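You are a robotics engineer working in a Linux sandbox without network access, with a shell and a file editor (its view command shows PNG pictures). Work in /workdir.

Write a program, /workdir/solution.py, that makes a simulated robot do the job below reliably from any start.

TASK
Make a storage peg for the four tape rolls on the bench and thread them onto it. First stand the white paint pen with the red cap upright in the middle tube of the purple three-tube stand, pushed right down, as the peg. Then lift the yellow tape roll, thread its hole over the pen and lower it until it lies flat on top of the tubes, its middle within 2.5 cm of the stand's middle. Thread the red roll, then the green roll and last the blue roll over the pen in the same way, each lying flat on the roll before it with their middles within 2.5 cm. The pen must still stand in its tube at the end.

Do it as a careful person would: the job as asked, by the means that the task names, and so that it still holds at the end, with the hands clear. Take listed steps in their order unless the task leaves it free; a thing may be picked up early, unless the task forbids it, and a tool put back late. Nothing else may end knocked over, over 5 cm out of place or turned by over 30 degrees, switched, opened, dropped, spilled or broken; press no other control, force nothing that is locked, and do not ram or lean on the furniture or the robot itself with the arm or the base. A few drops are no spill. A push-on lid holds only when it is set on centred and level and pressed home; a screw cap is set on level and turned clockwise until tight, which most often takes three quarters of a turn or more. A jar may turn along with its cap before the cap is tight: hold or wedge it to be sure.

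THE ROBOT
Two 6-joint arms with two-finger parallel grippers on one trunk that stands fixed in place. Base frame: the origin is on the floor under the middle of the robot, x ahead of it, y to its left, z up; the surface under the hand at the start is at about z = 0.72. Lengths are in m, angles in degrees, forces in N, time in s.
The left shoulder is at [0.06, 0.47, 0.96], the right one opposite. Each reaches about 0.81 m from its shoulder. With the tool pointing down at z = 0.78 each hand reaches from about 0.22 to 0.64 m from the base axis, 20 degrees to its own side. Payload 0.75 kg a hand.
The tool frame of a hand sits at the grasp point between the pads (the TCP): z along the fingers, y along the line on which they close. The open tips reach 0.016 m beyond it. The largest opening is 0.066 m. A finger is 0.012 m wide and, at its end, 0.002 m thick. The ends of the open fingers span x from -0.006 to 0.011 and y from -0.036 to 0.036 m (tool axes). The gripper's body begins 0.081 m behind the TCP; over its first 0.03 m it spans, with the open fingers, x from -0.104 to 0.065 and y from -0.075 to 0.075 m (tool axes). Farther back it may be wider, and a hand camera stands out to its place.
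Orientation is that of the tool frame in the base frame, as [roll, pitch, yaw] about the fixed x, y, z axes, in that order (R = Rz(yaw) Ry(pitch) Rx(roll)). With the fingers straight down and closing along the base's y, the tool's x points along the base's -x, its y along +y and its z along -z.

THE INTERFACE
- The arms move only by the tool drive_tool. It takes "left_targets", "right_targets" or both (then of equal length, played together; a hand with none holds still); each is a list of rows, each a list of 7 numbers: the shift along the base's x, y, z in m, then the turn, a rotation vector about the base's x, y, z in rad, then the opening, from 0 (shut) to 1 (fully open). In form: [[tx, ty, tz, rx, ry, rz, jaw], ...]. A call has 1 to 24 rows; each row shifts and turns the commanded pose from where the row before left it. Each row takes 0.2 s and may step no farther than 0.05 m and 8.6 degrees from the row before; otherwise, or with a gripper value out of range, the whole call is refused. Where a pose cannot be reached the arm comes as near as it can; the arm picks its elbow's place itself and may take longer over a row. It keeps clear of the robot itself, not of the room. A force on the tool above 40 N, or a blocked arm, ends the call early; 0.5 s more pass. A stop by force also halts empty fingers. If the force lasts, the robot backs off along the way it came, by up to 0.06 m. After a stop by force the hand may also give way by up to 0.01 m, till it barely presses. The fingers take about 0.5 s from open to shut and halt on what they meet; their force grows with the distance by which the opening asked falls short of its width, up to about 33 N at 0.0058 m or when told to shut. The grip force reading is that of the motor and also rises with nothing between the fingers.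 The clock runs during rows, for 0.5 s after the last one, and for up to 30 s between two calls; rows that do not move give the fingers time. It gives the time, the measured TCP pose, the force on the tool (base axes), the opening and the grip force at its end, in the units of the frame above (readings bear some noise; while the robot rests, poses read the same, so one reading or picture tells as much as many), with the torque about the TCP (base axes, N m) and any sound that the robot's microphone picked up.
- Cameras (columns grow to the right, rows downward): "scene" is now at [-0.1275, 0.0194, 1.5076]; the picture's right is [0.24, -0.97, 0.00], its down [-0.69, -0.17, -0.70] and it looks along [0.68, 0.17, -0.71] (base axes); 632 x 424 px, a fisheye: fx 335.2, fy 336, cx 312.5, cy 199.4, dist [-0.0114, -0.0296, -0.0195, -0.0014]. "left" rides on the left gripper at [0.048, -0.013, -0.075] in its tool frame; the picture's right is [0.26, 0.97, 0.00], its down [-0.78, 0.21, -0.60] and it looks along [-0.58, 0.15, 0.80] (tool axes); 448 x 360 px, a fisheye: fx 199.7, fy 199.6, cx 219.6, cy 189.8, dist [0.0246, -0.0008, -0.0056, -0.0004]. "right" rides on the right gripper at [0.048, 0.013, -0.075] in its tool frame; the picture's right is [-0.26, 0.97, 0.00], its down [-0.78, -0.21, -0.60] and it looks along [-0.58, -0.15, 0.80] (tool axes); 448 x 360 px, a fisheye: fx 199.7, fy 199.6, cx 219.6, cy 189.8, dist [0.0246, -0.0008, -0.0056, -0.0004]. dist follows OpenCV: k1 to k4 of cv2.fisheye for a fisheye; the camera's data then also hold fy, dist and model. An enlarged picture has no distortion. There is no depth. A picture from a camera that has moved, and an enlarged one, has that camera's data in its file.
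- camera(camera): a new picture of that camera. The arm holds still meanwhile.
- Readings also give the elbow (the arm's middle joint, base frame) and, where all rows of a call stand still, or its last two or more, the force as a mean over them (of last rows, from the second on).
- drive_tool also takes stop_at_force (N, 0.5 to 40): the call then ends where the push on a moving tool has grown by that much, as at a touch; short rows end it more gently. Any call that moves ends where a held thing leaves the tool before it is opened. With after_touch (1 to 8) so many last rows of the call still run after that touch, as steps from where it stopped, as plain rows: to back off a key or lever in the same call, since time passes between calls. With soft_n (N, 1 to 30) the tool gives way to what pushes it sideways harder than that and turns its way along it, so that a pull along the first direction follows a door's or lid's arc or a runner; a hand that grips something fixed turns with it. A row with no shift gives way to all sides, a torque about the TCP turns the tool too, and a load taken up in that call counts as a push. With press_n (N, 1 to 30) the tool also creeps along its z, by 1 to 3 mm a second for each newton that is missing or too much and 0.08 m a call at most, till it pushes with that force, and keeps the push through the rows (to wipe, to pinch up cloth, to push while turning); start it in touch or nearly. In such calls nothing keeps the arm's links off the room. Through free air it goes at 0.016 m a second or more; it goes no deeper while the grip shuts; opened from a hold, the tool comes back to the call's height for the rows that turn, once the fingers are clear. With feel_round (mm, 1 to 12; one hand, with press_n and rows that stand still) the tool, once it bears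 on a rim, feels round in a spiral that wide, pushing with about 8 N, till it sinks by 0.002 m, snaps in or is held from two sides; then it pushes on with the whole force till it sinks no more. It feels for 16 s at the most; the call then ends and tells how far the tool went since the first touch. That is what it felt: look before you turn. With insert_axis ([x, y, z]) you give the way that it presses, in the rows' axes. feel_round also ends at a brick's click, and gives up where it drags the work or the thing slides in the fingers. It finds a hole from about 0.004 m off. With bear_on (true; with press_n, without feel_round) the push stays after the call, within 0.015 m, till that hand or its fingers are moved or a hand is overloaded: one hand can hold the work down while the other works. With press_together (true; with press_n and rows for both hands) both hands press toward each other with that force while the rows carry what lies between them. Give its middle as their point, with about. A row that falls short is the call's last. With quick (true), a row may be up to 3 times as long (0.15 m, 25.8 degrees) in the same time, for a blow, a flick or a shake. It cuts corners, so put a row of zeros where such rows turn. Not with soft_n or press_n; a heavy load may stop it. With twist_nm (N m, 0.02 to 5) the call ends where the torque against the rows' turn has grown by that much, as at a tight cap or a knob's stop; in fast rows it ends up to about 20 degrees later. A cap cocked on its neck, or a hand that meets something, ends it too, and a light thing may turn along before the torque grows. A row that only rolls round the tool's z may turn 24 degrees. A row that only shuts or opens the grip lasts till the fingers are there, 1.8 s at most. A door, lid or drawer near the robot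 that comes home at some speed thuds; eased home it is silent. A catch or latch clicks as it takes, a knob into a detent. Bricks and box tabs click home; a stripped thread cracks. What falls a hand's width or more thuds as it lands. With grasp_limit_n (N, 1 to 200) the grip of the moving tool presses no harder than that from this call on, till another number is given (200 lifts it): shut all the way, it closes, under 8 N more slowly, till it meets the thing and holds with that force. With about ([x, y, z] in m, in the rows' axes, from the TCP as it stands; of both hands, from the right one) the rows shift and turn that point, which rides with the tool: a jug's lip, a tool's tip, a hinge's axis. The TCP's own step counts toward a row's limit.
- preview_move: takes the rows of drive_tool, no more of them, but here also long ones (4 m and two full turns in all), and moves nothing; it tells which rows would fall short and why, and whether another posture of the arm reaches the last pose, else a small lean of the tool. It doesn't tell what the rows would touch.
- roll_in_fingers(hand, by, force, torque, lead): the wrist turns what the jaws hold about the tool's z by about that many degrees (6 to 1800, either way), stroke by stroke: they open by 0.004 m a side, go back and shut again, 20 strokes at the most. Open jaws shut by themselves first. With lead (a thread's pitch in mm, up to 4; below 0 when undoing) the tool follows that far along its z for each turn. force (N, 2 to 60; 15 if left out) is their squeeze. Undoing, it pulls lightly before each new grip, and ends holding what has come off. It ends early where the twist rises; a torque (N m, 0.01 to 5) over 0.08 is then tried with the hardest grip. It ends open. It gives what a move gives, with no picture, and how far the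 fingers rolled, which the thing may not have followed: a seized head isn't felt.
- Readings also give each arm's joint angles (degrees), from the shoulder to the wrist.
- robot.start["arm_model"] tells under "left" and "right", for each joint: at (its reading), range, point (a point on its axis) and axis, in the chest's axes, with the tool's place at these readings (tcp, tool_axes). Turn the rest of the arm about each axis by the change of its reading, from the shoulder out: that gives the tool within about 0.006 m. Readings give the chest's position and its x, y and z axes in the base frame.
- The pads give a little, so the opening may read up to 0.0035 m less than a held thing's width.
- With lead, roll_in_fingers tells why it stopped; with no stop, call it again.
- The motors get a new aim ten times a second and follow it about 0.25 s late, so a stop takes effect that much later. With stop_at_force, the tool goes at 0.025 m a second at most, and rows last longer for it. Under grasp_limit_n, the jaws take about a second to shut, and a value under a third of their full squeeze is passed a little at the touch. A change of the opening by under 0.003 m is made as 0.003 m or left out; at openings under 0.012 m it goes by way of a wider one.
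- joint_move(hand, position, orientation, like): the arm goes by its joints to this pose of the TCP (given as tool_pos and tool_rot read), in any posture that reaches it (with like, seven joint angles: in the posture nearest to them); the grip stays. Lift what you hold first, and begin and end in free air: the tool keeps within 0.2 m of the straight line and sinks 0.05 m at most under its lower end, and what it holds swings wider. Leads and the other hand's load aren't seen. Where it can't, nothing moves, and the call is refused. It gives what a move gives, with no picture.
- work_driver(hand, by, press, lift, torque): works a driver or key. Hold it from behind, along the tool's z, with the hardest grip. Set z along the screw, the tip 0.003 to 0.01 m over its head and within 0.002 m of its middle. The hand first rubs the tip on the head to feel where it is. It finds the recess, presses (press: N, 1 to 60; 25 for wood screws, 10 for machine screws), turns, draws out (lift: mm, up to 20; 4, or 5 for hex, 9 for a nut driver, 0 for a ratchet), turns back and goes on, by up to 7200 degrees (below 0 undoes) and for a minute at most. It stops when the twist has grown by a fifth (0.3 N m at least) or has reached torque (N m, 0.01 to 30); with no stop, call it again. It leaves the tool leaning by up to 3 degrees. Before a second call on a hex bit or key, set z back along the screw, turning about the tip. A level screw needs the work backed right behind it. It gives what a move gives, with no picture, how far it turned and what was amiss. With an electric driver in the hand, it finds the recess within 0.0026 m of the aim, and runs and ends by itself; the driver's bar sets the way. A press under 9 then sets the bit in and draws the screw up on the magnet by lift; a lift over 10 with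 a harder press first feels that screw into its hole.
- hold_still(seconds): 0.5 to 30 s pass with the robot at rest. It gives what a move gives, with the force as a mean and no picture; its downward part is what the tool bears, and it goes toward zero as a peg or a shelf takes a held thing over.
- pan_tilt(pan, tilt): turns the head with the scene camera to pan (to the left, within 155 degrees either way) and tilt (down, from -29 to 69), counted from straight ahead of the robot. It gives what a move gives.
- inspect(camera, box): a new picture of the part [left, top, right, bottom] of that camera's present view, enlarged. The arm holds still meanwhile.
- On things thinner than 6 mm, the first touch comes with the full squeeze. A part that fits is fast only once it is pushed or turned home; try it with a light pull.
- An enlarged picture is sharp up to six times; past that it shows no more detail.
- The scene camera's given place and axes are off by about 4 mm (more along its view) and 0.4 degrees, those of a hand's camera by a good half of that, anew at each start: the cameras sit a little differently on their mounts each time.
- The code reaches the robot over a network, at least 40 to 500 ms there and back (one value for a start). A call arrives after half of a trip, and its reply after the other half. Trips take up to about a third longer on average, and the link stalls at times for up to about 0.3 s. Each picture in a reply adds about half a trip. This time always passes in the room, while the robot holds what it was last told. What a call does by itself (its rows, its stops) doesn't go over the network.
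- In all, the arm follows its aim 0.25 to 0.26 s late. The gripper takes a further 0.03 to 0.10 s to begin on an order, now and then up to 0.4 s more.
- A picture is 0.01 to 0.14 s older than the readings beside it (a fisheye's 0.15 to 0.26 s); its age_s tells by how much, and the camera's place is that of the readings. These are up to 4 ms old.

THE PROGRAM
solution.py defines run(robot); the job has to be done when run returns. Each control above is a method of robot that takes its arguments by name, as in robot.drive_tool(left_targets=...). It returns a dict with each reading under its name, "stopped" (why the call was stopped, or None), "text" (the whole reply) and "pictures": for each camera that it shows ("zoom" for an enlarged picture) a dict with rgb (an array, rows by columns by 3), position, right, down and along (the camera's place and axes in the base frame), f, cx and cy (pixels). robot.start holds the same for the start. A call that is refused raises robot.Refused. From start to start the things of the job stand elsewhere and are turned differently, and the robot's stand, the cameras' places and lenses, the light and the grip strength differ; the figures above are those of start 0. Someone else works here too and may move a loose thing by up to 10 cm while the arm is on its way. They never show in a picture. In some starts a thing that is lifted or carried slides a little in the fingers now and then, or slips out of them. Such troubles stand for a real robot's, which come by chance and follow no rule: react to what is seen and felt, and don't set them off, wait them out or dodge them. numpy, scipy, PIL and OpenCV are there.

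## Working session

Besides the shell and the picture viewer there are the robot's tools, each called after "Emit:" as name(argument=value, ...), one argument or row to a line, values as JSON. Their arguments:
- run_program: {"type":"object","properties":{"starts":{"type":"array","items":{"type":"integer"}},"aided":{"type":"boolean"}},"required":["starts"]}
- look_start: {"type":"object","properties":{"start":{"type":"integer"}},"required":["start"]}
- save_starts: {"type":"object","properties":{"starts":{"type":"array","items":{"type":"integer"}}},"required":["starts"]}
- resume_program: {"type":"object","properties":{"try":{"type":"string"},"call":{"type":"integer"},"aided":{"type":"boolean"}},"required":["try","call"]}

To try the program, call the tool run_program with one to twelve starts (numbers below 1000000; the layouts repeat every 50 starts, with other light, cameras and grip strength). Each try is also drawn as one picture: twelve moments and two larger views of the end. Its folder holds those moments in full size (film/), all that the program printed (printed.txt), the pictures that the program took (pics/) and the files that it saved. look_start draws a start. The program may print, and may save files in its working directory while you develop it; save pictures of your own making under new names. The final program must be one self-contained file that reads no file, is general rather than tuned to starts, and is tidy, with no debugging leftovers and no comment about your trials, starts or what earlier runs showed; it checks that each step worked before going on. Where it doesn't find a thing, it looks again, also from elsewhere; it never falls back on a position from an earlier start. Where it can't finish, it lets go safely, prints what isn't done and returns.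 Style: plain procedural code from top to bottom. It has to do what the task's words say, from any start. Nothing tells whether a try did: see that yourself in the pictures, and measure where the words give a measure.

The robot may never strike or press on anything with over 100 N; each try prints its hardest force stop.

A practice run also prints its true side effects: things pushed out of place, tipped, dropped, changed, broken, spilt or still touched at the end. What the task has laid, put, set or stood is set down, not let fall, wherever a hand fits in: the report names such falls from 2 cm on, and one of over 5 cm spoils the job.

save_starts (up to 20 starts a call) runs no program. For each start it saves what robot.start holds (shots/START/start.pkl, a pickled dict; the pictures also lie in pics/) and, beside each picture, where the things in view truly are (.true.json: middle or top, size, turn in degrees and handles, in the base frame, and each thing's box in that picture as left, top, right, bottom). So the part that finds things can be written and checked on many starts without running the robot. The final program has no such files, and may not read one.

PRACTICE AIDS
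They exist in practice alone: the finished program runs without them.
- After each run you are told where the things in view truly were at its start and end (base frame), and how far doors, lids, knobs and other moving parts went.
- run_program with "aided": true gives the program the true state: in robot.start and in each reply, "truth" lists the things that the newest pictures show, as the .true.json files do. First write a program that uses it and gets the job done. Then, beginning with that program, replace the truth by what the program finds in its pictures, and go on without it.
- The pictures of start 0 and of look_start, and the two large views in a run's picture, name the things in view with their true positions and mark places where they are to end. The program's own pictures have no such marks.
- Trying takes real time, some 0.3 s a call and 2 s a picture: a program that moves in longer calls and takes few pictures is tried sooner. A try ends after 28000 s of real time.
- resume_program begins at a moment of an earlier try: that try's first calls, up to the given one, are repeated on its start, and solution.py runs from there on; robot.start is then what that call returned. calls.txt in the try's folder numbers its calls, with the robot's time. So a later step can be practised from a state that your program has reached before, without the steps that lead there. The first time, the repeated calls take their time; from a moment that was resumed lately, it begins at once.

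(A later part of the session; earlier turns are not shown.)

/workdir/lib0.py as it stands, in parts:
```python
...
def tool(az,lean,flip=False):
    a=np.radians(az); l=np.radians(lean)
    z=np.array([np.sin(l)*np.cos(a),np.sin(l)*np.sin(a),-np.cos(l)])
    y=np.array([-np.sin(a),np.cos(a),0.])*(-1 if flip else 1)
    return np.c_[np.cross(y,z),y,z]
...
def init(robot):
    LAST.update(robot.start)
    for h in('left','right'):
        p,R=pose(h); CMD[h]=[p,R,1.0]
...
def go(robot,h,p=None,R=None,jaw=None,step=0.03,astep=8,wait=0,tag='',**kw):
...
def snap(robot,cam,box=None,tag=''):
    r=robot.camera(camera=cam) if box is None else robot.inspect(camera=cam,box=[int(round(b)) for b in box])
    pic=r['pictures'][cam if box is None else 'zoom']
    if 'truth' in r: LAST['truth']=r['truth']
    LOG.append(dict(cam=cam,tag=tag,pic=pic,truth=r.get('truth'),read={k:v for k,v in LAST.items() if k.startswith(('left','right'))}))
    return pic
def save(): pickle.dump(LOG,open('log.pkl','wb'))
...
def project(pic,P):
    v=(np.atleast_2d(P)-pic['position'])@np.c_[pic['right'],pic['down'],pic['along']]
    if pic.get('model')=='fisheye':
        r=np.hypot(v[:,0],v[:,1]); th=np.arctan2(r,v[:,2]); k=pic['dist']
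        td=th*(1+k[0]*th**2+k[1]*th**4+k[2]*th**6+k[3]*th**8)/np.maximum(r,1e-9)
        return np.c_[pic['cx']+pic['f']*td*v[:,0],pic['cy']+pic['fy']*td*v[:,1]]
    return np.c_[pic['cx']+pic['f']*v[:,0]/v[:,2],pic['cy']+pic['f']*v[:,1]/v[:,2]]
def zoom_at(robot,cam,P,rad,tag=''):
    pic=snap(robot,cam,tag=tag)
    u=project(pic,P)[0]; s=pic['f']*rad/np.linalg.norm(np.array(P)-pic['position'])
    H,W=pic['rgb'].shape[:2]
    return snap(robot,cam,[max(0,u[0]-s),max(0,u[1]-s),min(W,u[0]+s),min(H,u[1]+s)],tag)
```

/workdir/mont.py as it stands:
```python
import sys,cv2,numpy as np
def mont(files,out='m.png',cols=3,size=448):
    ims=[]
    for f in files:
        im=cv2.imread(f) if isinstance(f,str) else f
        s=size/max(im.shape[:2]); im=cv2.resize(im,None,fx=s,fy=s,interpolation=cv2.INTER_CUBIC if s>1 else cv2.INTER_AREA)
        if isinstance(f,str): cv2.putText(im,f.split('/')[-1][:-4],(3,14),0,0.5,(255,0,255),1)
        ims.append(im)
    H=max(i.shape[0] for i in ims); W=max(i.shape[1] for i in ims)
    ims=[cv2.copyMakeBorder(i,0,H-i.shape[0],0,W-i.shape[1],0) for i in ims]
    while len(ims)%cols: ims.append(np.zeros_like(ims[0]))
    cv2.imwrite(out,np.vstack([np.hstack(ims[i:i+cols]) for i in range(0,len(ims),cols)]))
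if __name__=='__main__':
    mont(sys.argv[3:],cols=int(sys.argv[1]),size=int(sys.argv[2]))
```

```bash
cd /workdir; ls runs/004_start0; head -45 runs/004_start0/printed.txt | cut -c1-220; python3 mont.py 4 400 $(ls runs/004_start0/pics/*.png | tail -n +4 | head -12)
```

```text
calls.txt
film
film.png
log.pkl
pics
printed.txt
solution.py
 t=2.0 left cmd [0.3  0.45 1.  ] err mm [ 3.9 -1.3 -0.3] deg [-0.3  0.1  0. ] F [12.2, -1.9, 1.9] w 0.0659 gf 0.0 q [4.9, -20.0, 0.0, 122.1, 0.1, 78.5, 4.8]
red t=4.2 right cmd [ 0.3534 -0.078   0.847 ] err mm [-0.9  0.4 10.8] deg [ 1.   0.4 -0.1] F [0.7, 3.1, 6.4] w 0.0659 gf 0.0 q [53.0, 33.0, 0.0, 80.9, 0.9, 65.6, 2.6]
blue t=6.8 right cmd [ 0.4718 -0.1741  0.843 ] err mm [-4.4 -0.4  5.4] deg [0.9 0.8 0.2] F [-11.4, -7.9, 1.1] w 0.0659 gf 0.0 q [35.5, 36.9, 0.0, 75.9, 1.2, 67.5, -5.2]
stand t=9.3 right cmd [0.4776 0.001  0.8681] err mm [-4.8 -4.1  1.2] deg [0.1 1.2 0.4] F [-15.3, -18.5, 0.3] w 0.0659 gf 0.1 q [49.2, 48.3, 0.0, 52.6, -2.3, 60.1, 9.7]
stand t=11.8 right cmd [0.4267 0.0384 0.841 ] err mm [-1.8 -2.7  1.6] deg [0.4 0.1 0.9] F [-9.7, -22.3, 2.9] w 0.0659 gf 0.1 q [64.8, 52.1, 0.0, 57.7, -42.5, 58.0, 83.2]
pen t=13.9 right cmd [0.3241 0.0324 0.8602] err mm [  0.9  -6.9 -22.6] deg [-2.1  0.3  0.1] F [1.7, 1.5, -8.0] w 0.0659 gf 0.1 q [65.3, 48.5, 0.0, 57.0, -10.1, 72.5, 67.8]
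red t=17.2 right cmd [ 0.3059 -0.1345  0.8158] err mm [ 0.1 14.1  0.8] deg [-1.9  4.4 -5. ] F [5.7, 12.4, -7.9] w 0.0659 gf 0.1 q [57.5, 17.3, 0.0, 129.0, -105.9, 5.9, 117.3]
step t=18.7 right cmd [ 0.3079 -0.1345  0.8158] err mm [-0.7 13.2  1.2] deg [-2.   4.2 -4.6] F [3.7, 9.7, -6.3] w 0.0659 gf 0.0 q [57.2, 17.3, 0.0, 129.1, -107.3, 5.8, 118.1]
step t=19.6 right cmd [ 0.3099 -0.1345  0.8158] err mm [-2.3 12.5  0.9] deg [-2.   4.3 -4.7] F [3.1, 7.7, -8.2] w 0.0659 gf 0.1 q [57.1, 17.2, 0.0, 129.1, -106.4, 5.7, 117.2]
step t=20.5 right cmd [ 0.3119 -0.1345  0.8158] err mm [-3.6 11.5  0.9] deg [-2.2  4.3 -4.7] F [-0.8, 2.6, -3.8] w 0.0659 gf 0.1 q [56.9, 17.2, 0.0, 129.1, -105.1, 5.5, 115.7]
step t=21.4 right cmd [ 0.3139 -0.1345  0.8158] err mm [-3.3 11.8  1.8] deg [-2.1  4.3 -4.7] F [-2.9, 0.4, -1.4] w 0.0659 gf 0.0 q [56.6, 17.2, 0.0, 128.9, -104.2, 5.3, 114.5]
step t=22.3 right cmd [ 0.3119 -0.1345  0.8158] err mm [-1.  12.   2.1] deg [-2.   4.3 -4.8] F [0.4, 1.5, -3.7] w 0.0659 gf 0.0 q [56.6, 17.2, 0.0, 128.8, -103.9, 5.3, 114.4]
step t=23.2 right cmd [ 0.3099 -0.1345  0.8158] err mm [-0.9 13.5  2.3] deg [-1.8  4.5 -4.7] F [6.9, 7.9, -6.3] w 0.0659 gf 0.1 q [56.9, 17.2, 0.0, 128.8, -103.7, 5.3, 114.5]
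step t=24.2 right cmd [ 0.3079 -0.1345  0.8158] err mm [-0.1 14.3  2.3] deg [-1.7  4.5 -4.8] F [8.9, 9.9, -7.2] w 0.0659 gf 0.2 q [57.1, 17.1, 0.0, 128.9, -104.9, 5.4, 116.0]
step t=25.1 right cmd [ 0.3059 -0.1345  0.8158] err mm [-0.  13.6  1.5] deg [-1.7  4.6 -4.7] F [7.9, 10.3, -7.8] w 0.0659 gf 0.0 q [57.4, 17.1, 0.0, 129.2, -106.2, 5.6, 117.5]
step t=26.0 right cmd [ 0.3039 -0.1345  0.8158] err mm [ 0.1 13.8  1.4] deg [-1.8  4.5 -4.8] F [8.7, 11.7, -7.6] w 0.0659 gf 0.1 q [57.7, 17.0, 0.0, 129.4, -106.4, 5.8, 117.9]
step t=26.9 right cmd [ 0.3019 -0.1345  0.8158] err mm [ 0.3 12.8  1.3] deg [-1.8  4.5 -4.8] F [9.3, 10.4, -7.8] w 0.0659 gf 0.1 q [57.9, 16.8, 0.0, 129.8, -107.3, 5.9, 119.0]
step t=27.9 right cmd [ 0.3039 -0.1345  0.8158] err mm [-1.9 12.4  1.2] deg [-1.9  4.5 -4.8] F [5.3, 7.4, -7.4] w 0.0659 gf 0.2 q [57.9, 16.8, 0.0, 129.8, -106.2, 5.9, 117.8]
step t=28.9 right cmd [ 0.3059 -0.1345  0.8158] err mm [-3.3 11.1  1.2] deg [-2.2  4.5 -4.7] F [0.1, 3.8, -5.4] w 0.0659 gf 0.0 q [57.7, 16.8, 0.0, 129.8, -104.0, 5.9, 115.3]
step t=29.8 right cmd [ 0.3059 -0.1325  0.8158] err mm [-2.3 10.3  2.2] deg [-2.1  4.5 -4.9] F [-0.4, -0.2, -2.7] w 0.0659 gf 0.2 q [57.7, 16.7, 0.0, 129.5, -101.7, 5.9, 113.1]
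step t=30.7 right cmd [ 0.3059 -0.1305  0.8158] err mm [-1.5 10.   3.6] deg [-1.9  4.4 -4.9] F [-0.8, -3.0, -0.5] w 0.0659 gf 0.1 q [57.8, 16.7, 0.0, 129.2, -101.0, 5.9, 112.6]
step t=31.6 right cmd [ 0.3059 -0.1285  0.8158] err mm [-1.1 11.3  5.5] deg [-1.7  4.4 -4.9] F [-2.6, -3.9, 0.6] w 0.0659 gf 0.1 q [57.9, 16.7, 0.0, 128.7, -98.6, 5.9, 110.3]
step t=32.5 right cmd [ 0.3059 -0.1265  0.8158] err mm [-1.6 11.5  6.8] deg [-1.5  4.3 -4.8] F [-2.0, -4.6, 2.5] w 0.0659 gf 0.1 q [58.2, 16.7, 0.0, 128.4, -96.8, 5.9, 108.7]
step t=33.6 right cmd [ 0.3059 -0.1285  0.8158] err mm [-1.2 14.2  7.5] deg [-1.3  4.2 -4.7] F [-0.4, -0.4, -0.6] w 0.0659 gf 0.0 q [58.2, 16.7, 0.0, 128.4, -98.3, 5.9, 110.1]
step t=34.5 right cmd [ 0.3059 -0.1305  0.8158] err mm [-1.1 16.4  7.7] deg [-1.2  4.1 -4.7] F [3.5, 5.2, -2.6] w 0.0659 gf 0.0 q [58.2, 16.7, 0.0, 128.4, -99.0, 5.9, 110.7]
step t=35.4 right cmd [ 0.3059 -0.1325  0.8158] err mm [-0.6 18.   7.6] deg [-1.2  4.  -4.6] F [4.0, 7.4, -4.1] w 0.0659 gf 0.0 q [58.1, 16.7, 0.0, 128.5, -101.9, 6.0, 113.4]
step t=36.4 right cmd [ 0.3059 -0.1345  0.8158] err mm [-0.3 16.6  5.8] deg [-1.4  4.  -4.7] F [4.1, 9.9, -5.4] w 0.0659 gf 0.0 q [57.8, 16.7, 0.0, 129.0, -104.6, 6.0, 115.9]
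step t=37.3 right cmd [ 0.3059 -0.1365  0.8158] err mm [-1.7 15.9  3.9] deg [-1.7  4.2 -4.7] F [6.3, 11.2, -8.1] w 0.0659 gf 0.1 q [57.7, 16.6, 0.0, 129.5, -106.2, 6.0, 117.5]
step t=38.2 right cmd [ 0.3059 -0.1385  0.8158] err mm [-1.3 15.8  2.9] deg [-1.8  4.2 -4.7] F [4.5, 11.4, -8.5] w 0.0659 gf 0.0 q [57.5, 16.6, 0.0, 129.8, -108.6, 6.0, 119.7]
step t=39.1 right cmd [ 0.3059 -0.1365  0.8158] err mm [-1.7 12.8  2.3] deg [-2.   4.3 -4.8] F [3.9, 6.2, -6.1] w 0.0659 gf 0.0 q [57.5, 16.6, 0.0, 129.9, -107.0, 5.9, 118.2]
step t=40.0 right cmd [ 0.3059 -0.1345  0.8158] err mm [-1.9 10.4  2.2] deg [-2.   4.4 -4.9] F [-0.9, -0.3, -2.2] w 0.0659 gf 0.1 q [57.5, 16.6, 0.0, 129.9, -105.3, 5.9, 116.6]
step t=41.1 right cmd [ 0.3059 -0.1345  0.8178] err mm [-1.7 10.4  0.4] deg [-2.3  4.4 -4.9] F [-1.1, 0.6, -3.9] w 0.0659 gf 0.0 q [57.5, 16.6, 0.0, 129.7, -101.8, 5.9, 113.0]
step t=42.0 right cmd [ 0.3059 -0.1345  0.8198] err mm [-1.9  9.9 -0.8] deg [-2.4  4.5 -5. ] F [3.1, 3.3, -4.6] w 0.0659 gf 0.1 q [57.5, 16.4, 0.0, 129.7, -98.2, 5.9, 109.5]
step t=42.9 right cmd [ 0.3059 -0.1345  0.8218] err mm [-1.8 10.5 -0.1] deg [-2.2  4.4 -4.9] F [3.3, 6.0, -6.8] w 0.0659 gf 0.1 q [57.5, 15.9, 0.0, 129.7, -95.7, 5.9, 106.9]
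step t=43.8 right cmd [ 0.3059 -0.1345  0.8238] err mm [-1.7 10.5 -0.1] deg [-2.2  4.4 -4.8] F [2.0, 6.9, -5.6] w 0.0659 gf 0.1 q [57.5, 15.6, 0.0, 129.7, -92.7, 5.8, 103.8]
step t=44.7 right cmd [ 0.3059 -0.1345  0.8218] err mm [-1.5 10.9  2.3] deg [-2.1  4.3 -4.9] F [-0.1, 2.1, -2.0] w 0.0659 gf 0.1 q [57.5, 15.6, 0.0, 129.7, -93.5, 5.8, 104.7]
step t=45.7 right cmd [ 0.3059 -0.1345  0.8198] err mm [-1.  12.1  5.4] deg [-1.6  4.2 -5. ] F [1.3, 0.1, -0.7] w 0.0659 gf 0.1 q [57.5, 15.5, 0.0, 129.6, -97.3, 5.8, 108.7]
step t=46.7 right cmd [ 0.3059 -0.1345  0.8178] err mm [-0.8 13.2  8. ] deg [-1.2  4.1 -4.9] F [0.1, -1.0, 0.9] w 0.0659 gf 0.0 q [57.5, 15.5, 0.0, 129.6, -100.5, 5.8, 112.0]
step t=47.6 right cmd [ 0.3059 -0.1345  0.8158] err mm [-0.5 14.3 10.9] deg [-1.   3.9 -4.9] F [-1.5, -3.3, 2.4] w 0.0659 gf 0.0 q [57.6, 15.5, 0.0, 129.6, -103.8, 5.8, 115.2]
step t=48.5 right cmd [ 0.3059 -0.1345  0.8138] err mm [-0.  15.5 13.7] deg [-0.7  3.8 -4.7] F [-2.9, -3.6, 3.8] w 0.0659 gf 0.1 q [57.6, 15.5, 0.0, 129.6, -107.2, 5.8, 118.5]
step t=49.5 right cmd [ 0.3059 -0.1345  0.8118] err mm [-0.1 16.5 15.5] deg [-0.3  3.7 -4.7] F [-0.5, -2.3, 4.1] w 0.0659 gf 0.0 q [57.6, 15.7, 0.0, 129.6, -111.7, 5.8, 123.1]
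step t=50.4 right cmd [ 0.3059 -0.1345  0.8138] err mm [-0.2 16.2 13. ] deg [-0.4  3.8 -4.7] F [1.7, -1.0, 0.4] w 0.0659 gf 0.1 q [57.6, 15.7, 0.0, 129.6, -111.4, 5.8, 122.8]
step t=51.3 right cmd [ 0.3059 -0.1345  0.8158] err mm [-0.6 14.5  9.9] deg [-1.1  3.8 -4.6] F [0.9, 2.0, -1.1] w 0.0659 gf 0.1 q [57.6, 15.7, 0.0, 129.6, -106.4, 5.8, 117.5]
time_s: 54.0
left_tool_pos: [0.3005, 0.4506, 1.0004]
```

View /workdir/m.png

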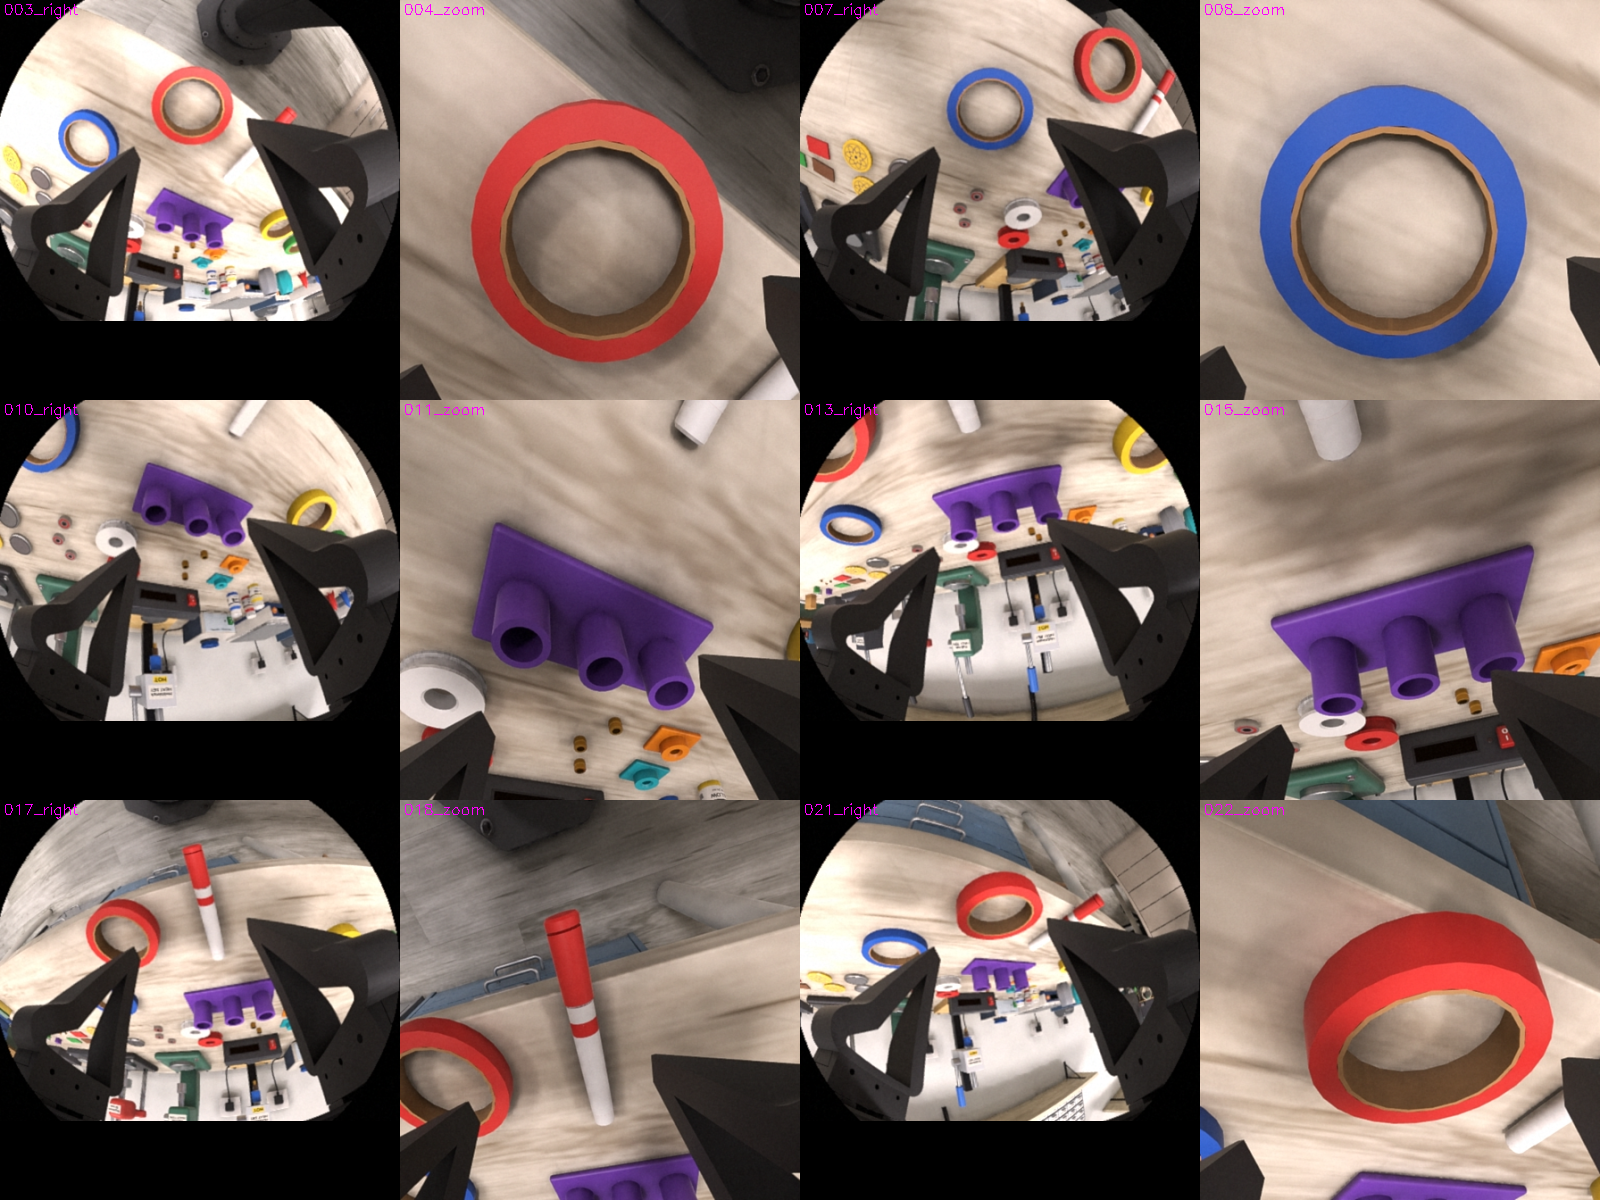

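```bash
cd /workdir; cat > col.py <<'E'
import pickle,json,cv2,numpy as np
np.set_printoptions(precision=2,suppress=True,linewidth=200)
res={k:[] for k in('yellow','red','green','blue','purple','cap','wood')}
for s in range(40):
    d=pickle.load(open(f'shots/{s}/start.pkl','rb'))
    for c in ('scene','left','right'):
        im=d['pictures'][c]['rgb']
        hsv=cv2.cvtColor(im.astype(np.float32)/255,cv2.COLOR_RGB2HSV)
        for t in json.load(open(f'shots/{s}/pics/000_{c}.true.json'))['things']:
            if 'box' not in t: continue
            n=t['name']
            l,u,r,b=t['box']; P=hsv[max(u,0):b,max(l,0):r].reshape(-1,3)
            if len(P)<100: continue
            if n=='tape roll':
                k='red' if t['centre'][1]<0.05 else None
            elif n=='masking tape': k='blue'
            elif n=='paint pen stand': k='purple'
            elif n=='paint pen cap': k='cap'
            else: continue
            ch=P[:,1]*P[:,2]; Q=P[ch>np.percentile(ch,80)]
            h=(Q[:,0]+40)%360-40
            m=np.median(np.c_[h,Q[:,1:]],0)
            if m[1]*m[2]<0.12: continue
            if k is None: k='green' if m[0]>80 else 'yellow'
            res[k].append(m)
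            if k in('yellow','green'):
                Q=P[P[:,2]>0.4]; Q=Q[Q[:,1]<np.percentile(Q[:,1],35)]; res['wood'].append(np.median(np.c_[(Q[:,0]+40)%360-40,Q[:,1:]],0))
for k,v in res.items():
    v=np.array(v); print(k,len(v)); print(np.percentile(v,[0,3,50,97,100],axis=0).T)
E
python3 col.py
```

```text
yellow 117
[[23.68 35.86 48.7  56.78 59.19]
 [ 0.18  0.28  0.67  0.72  0.76]
 [ 0.34  0.58  0.85  1.    1.  ]]
red 113
[[-2.42 -1.13  2.3  27.71 41.25]
 [ 0.16  0.22  0.66  0.72  0.74]
 [ 0.39  0.54  0.71  0.92  0.97]]
green 107
[[103.42 107.24 121.2  128.66 132.19]
 [  0.34   0.44   0.5    0.55   0.56]
 [  0.27   0.32   0.46   0.69   0.74]]
blue 110
[[ 12.86 220.94 224.75 229.04 267.92]
 [  0.17   0.37   0.64   0.71   0.72]
 [  0.27   0.4    0.58   0.77   0.85]]
purple 117
[[ 20.   260.2  264.94 270.38 273.66]
 [  0.39   0.55   0.62   0.65   0.67]
 [  0.25   0.4    0.55   0.74   0.9 ]]
cap 95
[[ -4.    -1.41   0.44  69.88 265.95]
 [  0.26   0.43   0.67   0.77   0.79]
 [  0.38   0.57   0.72   0.93   0.99]]
wood 224
[[nan nan nan nan nan]
 [nan nan nan nan nan]
 [nan nan nan nan nan]]
numpy/_core/fromnumeric.py:3860: RuntimeWarning: Mean of empty slice.
  return _methods._mean(a, axis=axis, dtype=dtype,
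numpy/_core/_methods.py:136: RuntimeWarning: invalid value encountered in divide
  ret = um.true_divide(
```

```bash
cd /workdir; cat > vis0.py <<'E'
import numpy as np, cv2
from scipy.spatial.transform import Rotation as Rot
COLOURS={'yellow':(41,70,0.40),'red':(-18,14,0.40),'green':(85,155,0.25),'blue':(205,243,0.35),'purple':(246,295,0.33)}
def colour_mask(rgb,colour):
    hsv=cv2.cvtColor(cv2.GaussianBlur(rgb.astype(np.float32)/255,(0,0),0.7),cv2.COLOR_RGB2HSV)
    lo,hi,sat=COLOURS[colour]
    return (((hsv[...,0]-lo)%360<hi-lo)&(hsv[...,1]>sat)&(hsv[...,2]*hsv[...,1]>0.06)).astype(np.float32)
def project(pic,P):
    v=(np.atleast_2d(P)-pic['position'])@np.c_[pic['right'],pic['down'],pic['along']]
    if pic.get('model')=='fisheye':
        r=np.hypot(v[:,0],v[:,1]); th=np.arctan2(r,v[:,2]); k=pic['dist']
        td=th*(1+k[0]*th**2+k[1]*th**4+k[2]*th**6+k[3]*th**8)/np.maximum(r,1e-9)
        return np.c_[pic['cx']+pic['f']*td*v[:,0],pic['cy']+pic['fy']*td*v[:,1]]
    return np.c_[pic['cx']+pic['f']*v[:,0]/v[:,2],pic['cy']+pic['f']*v[:,1]/v[:,2]]
def cyl(eye,r,z0,z1,x=0,y=0,ends=(1,1)):
    d=eye-[x,y,0]; a=np.arctan2(d[1],d[0]); half=np.arccos(min(1,r/np.hypot(d[0],d[1])))
    near=np.linspace(-half,half,24); far=np.linspace(-half,half-2*np.pi,24)
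    lo=far if ends[0] and eye[2]<z0 else near
    hi=far if ends[1] and eye[2]>z1 else near
    t=np.r_[lo,hi[::-1]]+a
    return np.c_[x+r*np.cos(t),y+r*np.sin(t),np.repeat([z0,z1],24)]
def circle(r,z,x=0,y=0):
    t=np.linspace(0,2*np.pi,40,endpoint=False)
    return np.c_[x+r*np.cos(t),y+r*np.sin(t),np.full(40,z)]
def hull(eye,P):
    d=P-eye; c=d.mean(0); c/=np.linalg.norm(c)
    u=np.cross(c,[.3,.5,.1]); v=np.cross(c,u)
    q=np.c_[d@u,d@v]/(d@c)[:,None]
    return P[cv2.convexHull((q*1000).astype(np.float32),returnPoints=False)[:,0]]
DIM=dict(R=0.045,ri=0.034,Rb=0.048,rib=0.038,sp=0.048,rt=0.016,tp=0.006,b0=0.078,b1=0.086,c0=0.0955,c1=0.1355,rp=0.008,rc=0.009,L=.075,W=.035,H=.048,h=.01,hb=.006)
def outlines(name,eye,D=DIM):
    if name=='stand':
        box=np.array([[x,y,z] for x in(-D['W'],D['W']) for y in(-D['L'],D['L']) for z in(0,D['tp'])])
        return [('purple',1,hull(eye,box))]+[('purple',1,cyl(eye,D['rt'],D['tp'],D['H'],0,y)) for y in(-D['sp'],0,D['sp'])]
    if name=='pen':
        return [('red',1,cyl(eye,D['rc'],D['c0'],D['c1'],ends=(0,1))),('red',1,cyl(eye,D['rp'],D['b0'],D['b1'],ends=(0,0)))]
    R,ri,h=(D['Rb'],D['rib'],D['hb']) if name=='blue' else (D['R'],D['ri'],D['h'])
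    return [(name,1,cyl(eye,R,-h,h)),(name,-1,circle(ri,np.sign(eye[2])*h))]
def samples(name,pose,pic,D=DIM,n=None):
    p,R=pose; out=[]
    for i,(colour,side,P) in enumerate(outlines(name,(pic['position']-p)@R,D)):
        P=np.vstack([P,P[:1]]); U=project(pic,P@R.T+p)
        s=np.r_[0,np.cumsum(np.linalg.norm(np.diff(U,axis=0),axis=1))]
        t=np.linspace(0,s[-1],int(np.clip(s[-1]/5,12,150)),endpoint=False)+0.5
        at=lambda t:np.stack([np.interp(t%s[-1],s,P[:,k]) for k in range(3)],1)
        T=project(pic,at(t+1)@R.T+p)-project(pic,at(t-1)@R.T+p)
        area=np.sum(U[:-1,0]*U[1:,1]-U[1:,0]*U[:-1,1])
        N=np.c_[T[:,1],-T[:,0]]*np.sign(area)*side; N/=np.linalg.norm(N,axis=1)[:,None]+1e-12
        out.append((colour,at(t),N))
    return out
def edges(name,pose,pic,reach,D=DIM):
    p,R=pose; Ps=[];Ns=[];Qs=[];total=0
    steps=np.arange(-reach-3,reach+3.01,0.5); H,W=pic['rgb'].shape[:2]
    for colour,P,N in samples(name,pose,pic,D):
        if colour not in pic: pic[colour]=colour_mask(pic['rgb'],colour)
        U=project(pic,P@R.T+p)
        L=(U[:,None]+steps[None,:,None]*N[:,None]).astype(np.float32)
        m=cv2.remap(pic[colour],L[...,0],L[...,1],cv2.INTER_LINEAR,borderMode=cv2.BORDER_REPLICATE)>0.5
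        c=cv2.remap(pic['rgb'].astype(np.float32),L[...,0],L[...,1],cv2.INTER_LINEAR,borderMode=cv2.BORDER_REPLICATE)
        hit=m[:,3:-7]&m[:,4:-6]&m[:,5:-5]&~m[:,6:-4]&~m[:,7:-3]&~m[:,8:-2]
        cost=np.where(hit,np.abs(steps[5:-5]),1e9); j=cost.argmin(1)+5; ok=cost.min(1)<1e8
        g=np.linalg.norm(np.diff(c,axis=1),axis=2)**2
        idx=np.clip(j[:,None]+np.arange(-4,5),0,g.shape[1]-1); w=np.take_along_axis(g,idx,1)+1e-6
        off=(w*(steps[idx]+0.25)).sum(1)/w.sum(1)
        Q=U+off[:,None]*N
        ok&=(Q>2).all(1)&(Q<[W-3,H-3]).all(1)
        Ps.append(P[ok]);Ns.append(N[ok]);Qs.append(Q[ok]);total+=len(P)
    return np.vstack(Ps),np.vstack(Ns),np.vstack(Qs),total
def fit(name,pose,pics,sig,reaches=(40,25,15,8,5,4,3),D=DIM):
    p0,R0=pose; p,R=pose; sig=np.array(sig,float)
    for reach in reaches:
        E=[edges(name,(p,R),pic,reach,D) for pic in pics]
        def res(p,R): return np.concatenate([((project(pic,P@R.T+p)-Q)*N).sum(1) for pic,(P,N,Q,_) in zip(pics,E)])
        for it in range(4):
            r=res(p,R); e=1e-5
            J=np.stack([res(p+e*v,R) for v in np.eye(3)]+[res(p,Rot.from_rotvec(e*v).as_matrix()@R) for v in np.eye(3)],1)
            J=(J-r[:,None])/e
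            c=max(0.7,reach/(4+2*it))
            w=1/(1+(r/c)**2)**2/(2*c)**2
            x=np.r_[p-p0,Rot.from_matrix(R@R0.T).as_rotvec()]
            A=J.T@(w[:,None]*J)+np.diag(sig**-2)
            d=-np.linalg.solve(A,J.T@(w*r)+x/sig**2)
            p=p+d[:3]; R=Rot.from_rotvec(d[3:]).as_matrix()@R
    r=res(p,R)
    return (p,R),(np.abs(r)<1.5).sum()/sum(e[3] for e in E),np.sqrt(np.diag(np.linalg.inv(A))),np.sqrt(np.mean(r[np.abs(r)<1.5]**2)) if len(r) else 0
def shift_to(name,pose,pic,maxshift=150):
    p,R=pose; H,W=pic['rgb'].shape[:2]; m=maxshift; score=0
    O=outlines(name,(pic['position']-p)@R)
    colour=O[0][0]
    T=np.zeros((H+2*m,W+2*m),np.float32)
    for c,side,P in O: cv2.fillPoly(T,[np.round(project(pic,P@R.T+p)+m).astype(np.int32)],float(side>0))
    M=colour_mask(pic['rgb'],colour)
    T=T-0.5*(cv2.dilate(T,np.ones((15,15)))-T)
    S=cv2.matchTemplate(T,M,cv2.TM_CCORR)
    y,x=np.unravel_index(S.argmax(),S.shape)
    z=(p-pic['position'])@pic['along']
    return p+((m-x)*pic['right']+(m-y)*pic['down'])*z/pic['f'],R
def draw(pic,items,D=DIM):
    im=cv2.resize(np.ascontiguousarray(pic['rgb'][...,::-1]),None,fx=2,fy=2,interpolation=cv2.INTER_CUBIC)
    for name,pose in items:
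        for c,P,N in samples(name,pose,pic,D):
            for u in project(pic,P@pose[1].T+pose[0]):
                if np.abs(u).max()<5000: cv2.circle(im,(int(round(2*u[0]+.5)),int(round(2*u[1]+.5))),1,(0,255,0) if name!='green' else (255,0,255),-1)
    return im
E
cat > t1.py <<'E'
from vis0 import *; import pickle; from mont import mont
np.set_printoptions(precision=2,suppress=True,linewidth=200)
L=pickle.load(open('runs/004_start0/log.pkl','rb'))
TP={'red':(np.array([.358,-.074,.73]),np.eye(3)),'blue':(np.array([.477,-.171,.726]),np.eye(3)),'stand':(np.array([.523,.036,.72]),np.eye(3)),'pen':(np.array([.4205,.03,.728]),Rot.from_euler('y',-90,degrees=True).as_matrix())}
ims=[]
for l in L:
    pic=l['pic']
    if 'model' in pic: continue
    n=l['tag']; p0=TP[n]
    p1=shift_to(n,p0,pic)
    p,sup,sd,rms=fit(n,p1,[pic],[.02]*3+[.1]*3)
    print(n,pic['f'],(p[0]-p0[0])*1000,np.degrees(Rot.from_matrix(p[1]@p0[1].T).as_rotvec()),round(sup,2),round(rms,2),sd[:3]*1000,np.degrees(sd[3:]))
    ims.append(draw(pic,[(n,p)]))
mont(ims[:6],cols=3,size=600)
E
python3 t1.py
```

```text
red 577.7 [3.05 0.16 4.02] [ 1.56 -3.73  0.12] 0.62 0.66 [0.08 0.08 0.25] [0.58 0.52 0.94]
blue 581.1 [ 3.38 -1.98  2.93] [-1.88  0.33 -0.12] 0.67 0.58 [0.07 0.07 0.24] [0.44 0.36 1.19]
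stand 367.3 [4.14 0.17 2.21] [ 1.45 -0.25  0.2 ] 0.45 0.46 [0.23 0.16 0.44] [0.39 0.5  0.21]
stand 355.1 [-0.09  5.76  8.12] [ 1.11 -0.25  0.21] 0.45 0.56 [0.39 0.16 0.29] [0.28 0.31 0.33]
pen 309.6 [-0.68  2.58 12.49] [-0.01 -1.85  0.11] 0.77 0.63 [0.48 1.04 4.86] [5.72 2.28 0.55]
red 538.3 [-3.93  6.63  4.19] [ 0.59 -0.22  0.78] 0.69 0.36 [0.15 0.15 0.18] [0.2  0.19 1.82]
red 538.3 [-4.14  6.9   4.18] [ 0.6  -0.2   0.63] 0.68 0.38 [0.15 0.15 0.19] [0.21 0.2  1.84]
```

View /workdir/m.png

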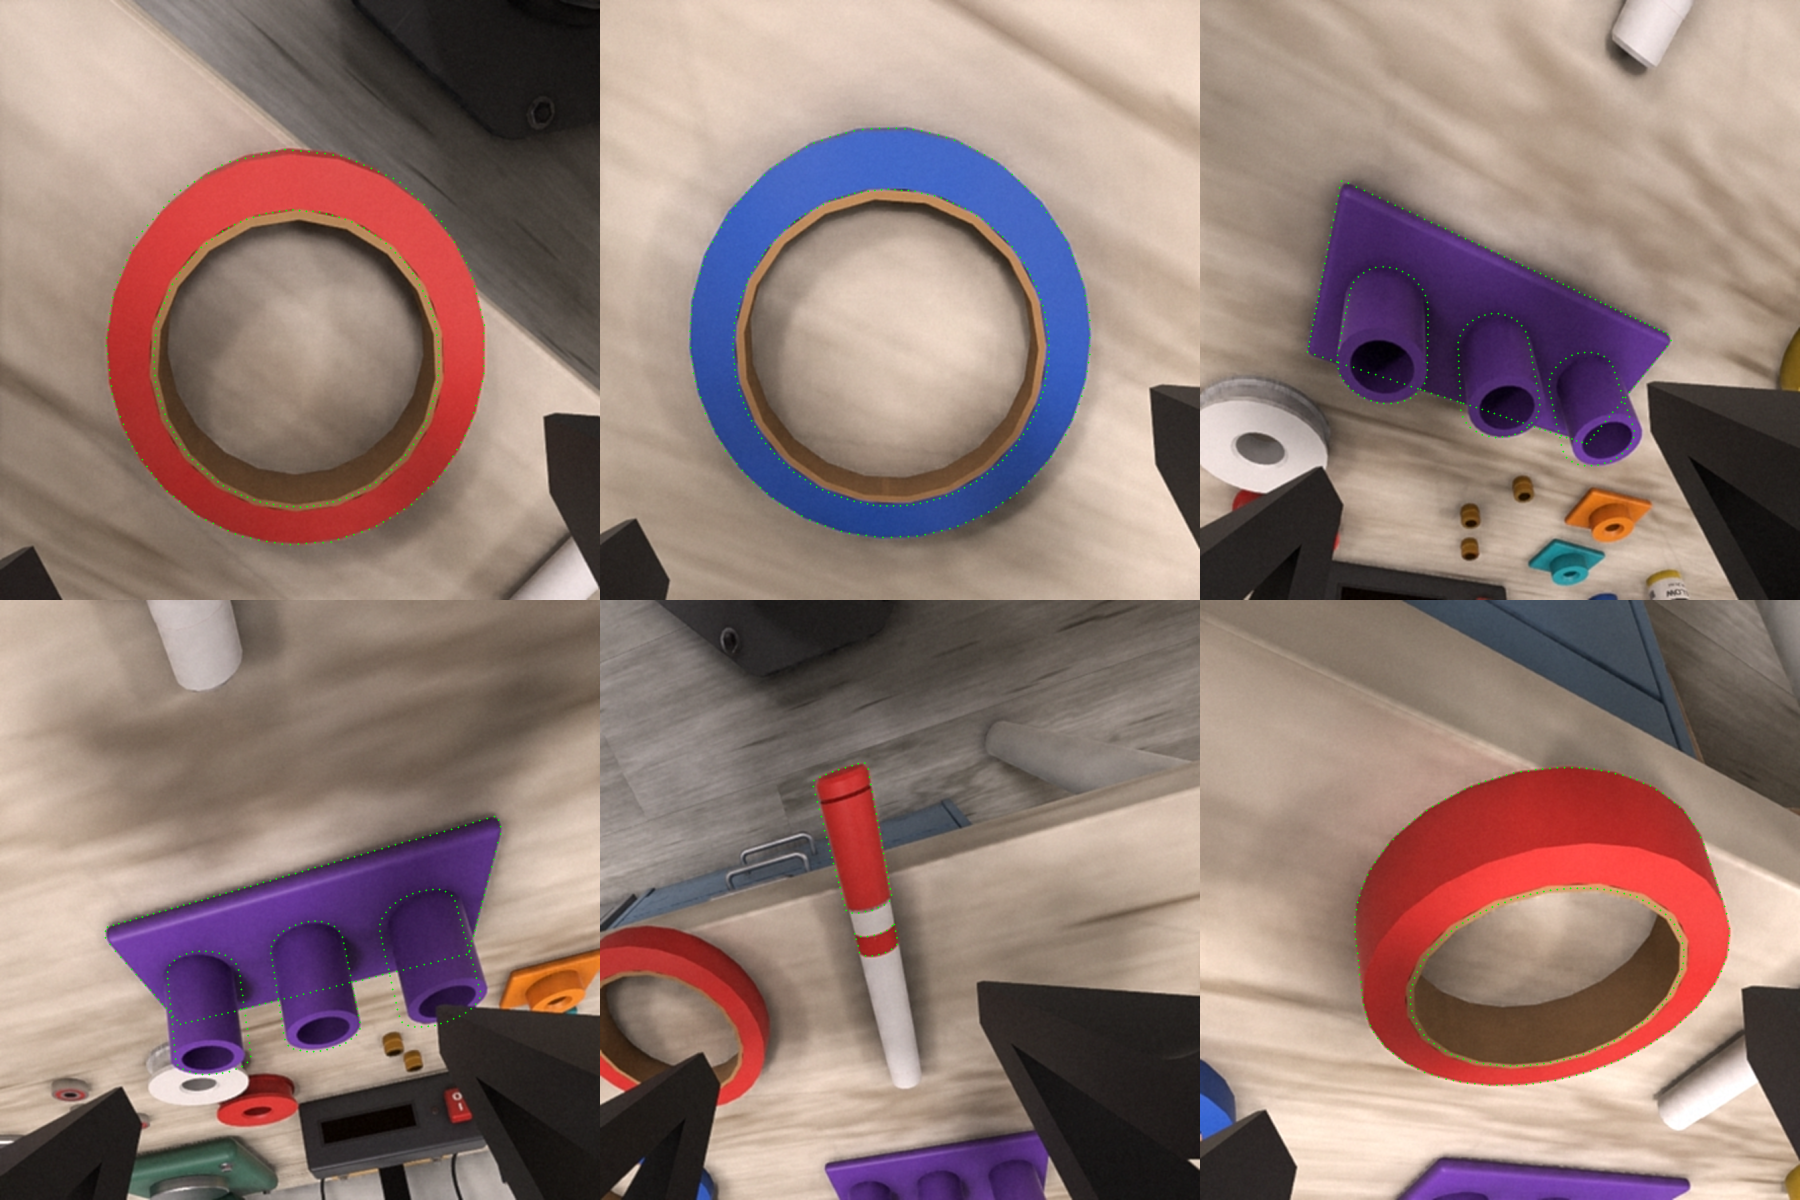

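```bash
cd /workdir; cat > exp2.py <<'E'
def run(robot):
    init(robot)
    T=robot.start['truth']
    r=robot.pan_tilt(pan=3,tilt=52); LAST.update(r)
    go(robot,'left',[0.3,0.5,1.0],tool(0,0),wait=2)
    go(robot,'right',[0.3,-0.45,1.0],tool(0,0),wait=2)
    snap(robot,'scene',tag='all'); T=LAST['truth']
    st=np.array([t for t in T if t['name']=='paint pen stand'][0]['centre'])
    pen=np.array([t for t in T if t['name']=='paint pen'][0]['centre'])
    rolls=sorted([np.array(t['centre']) for t in T if t['name']=='tape roll'],key=lambda c:c[1])
    blue=np.array([t for t in T if t['name']=='masking tape'][0]['centre'])
    P=dict(stand=st,pen=pen,red=rolls[0],blue=blue,yellow=rolls[1],green=rolls[2])
    pickle.dump(P,open('P.pkl','wb'))
    for k,v in P.items(): zoom_at(robot,'scene',v,0.09 if k in('stand','pen') else 0.06,k)
    def view(h,k,az,lean,dist,rad,flip=False,d=(-0.4,-0.1,0.91)):
        sg=1 if h=='right' else -1
        R=tool(az*sg,lean,flip)
        d=R@(np.array(d)*[1,sg,1])
        cam=P[k]-d*dist
        go(robot,h,cam-R@np.array([0.048,0.013*sg,-0.075]),R,tag=k,wait=3)
        zoom_at(robot,h,P[k],rad,k)
    view('right','blue',35,10,0.2,0.07)
    view('right','red',50,10,0.2,0.07)
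    view('right','stand',50,15,0.22,0.1)
    view('right','stand',50,30,0.2,0.1,d=(-0.1,-0.05,1))
    view('right','pen',20,0,0.18,0.09)
    go(robot,'right',[0.3,-0.45,1.0],tool(0,0),wait=2)
    view('left','green',10,10,0.2,0.07)
    view('left','yellow',35,10,0.2,0.07)
    view('left','stand',50,15,0.22,0.1)
    view('left','stand',50,30,0.2,0.1,d=(-0.1,-0.05,1))
    view('left','pen',20,0,0.18,0.09)
    save()
E
cat lib0.py exp2.py > solution.py
```

```text
(no output)
```

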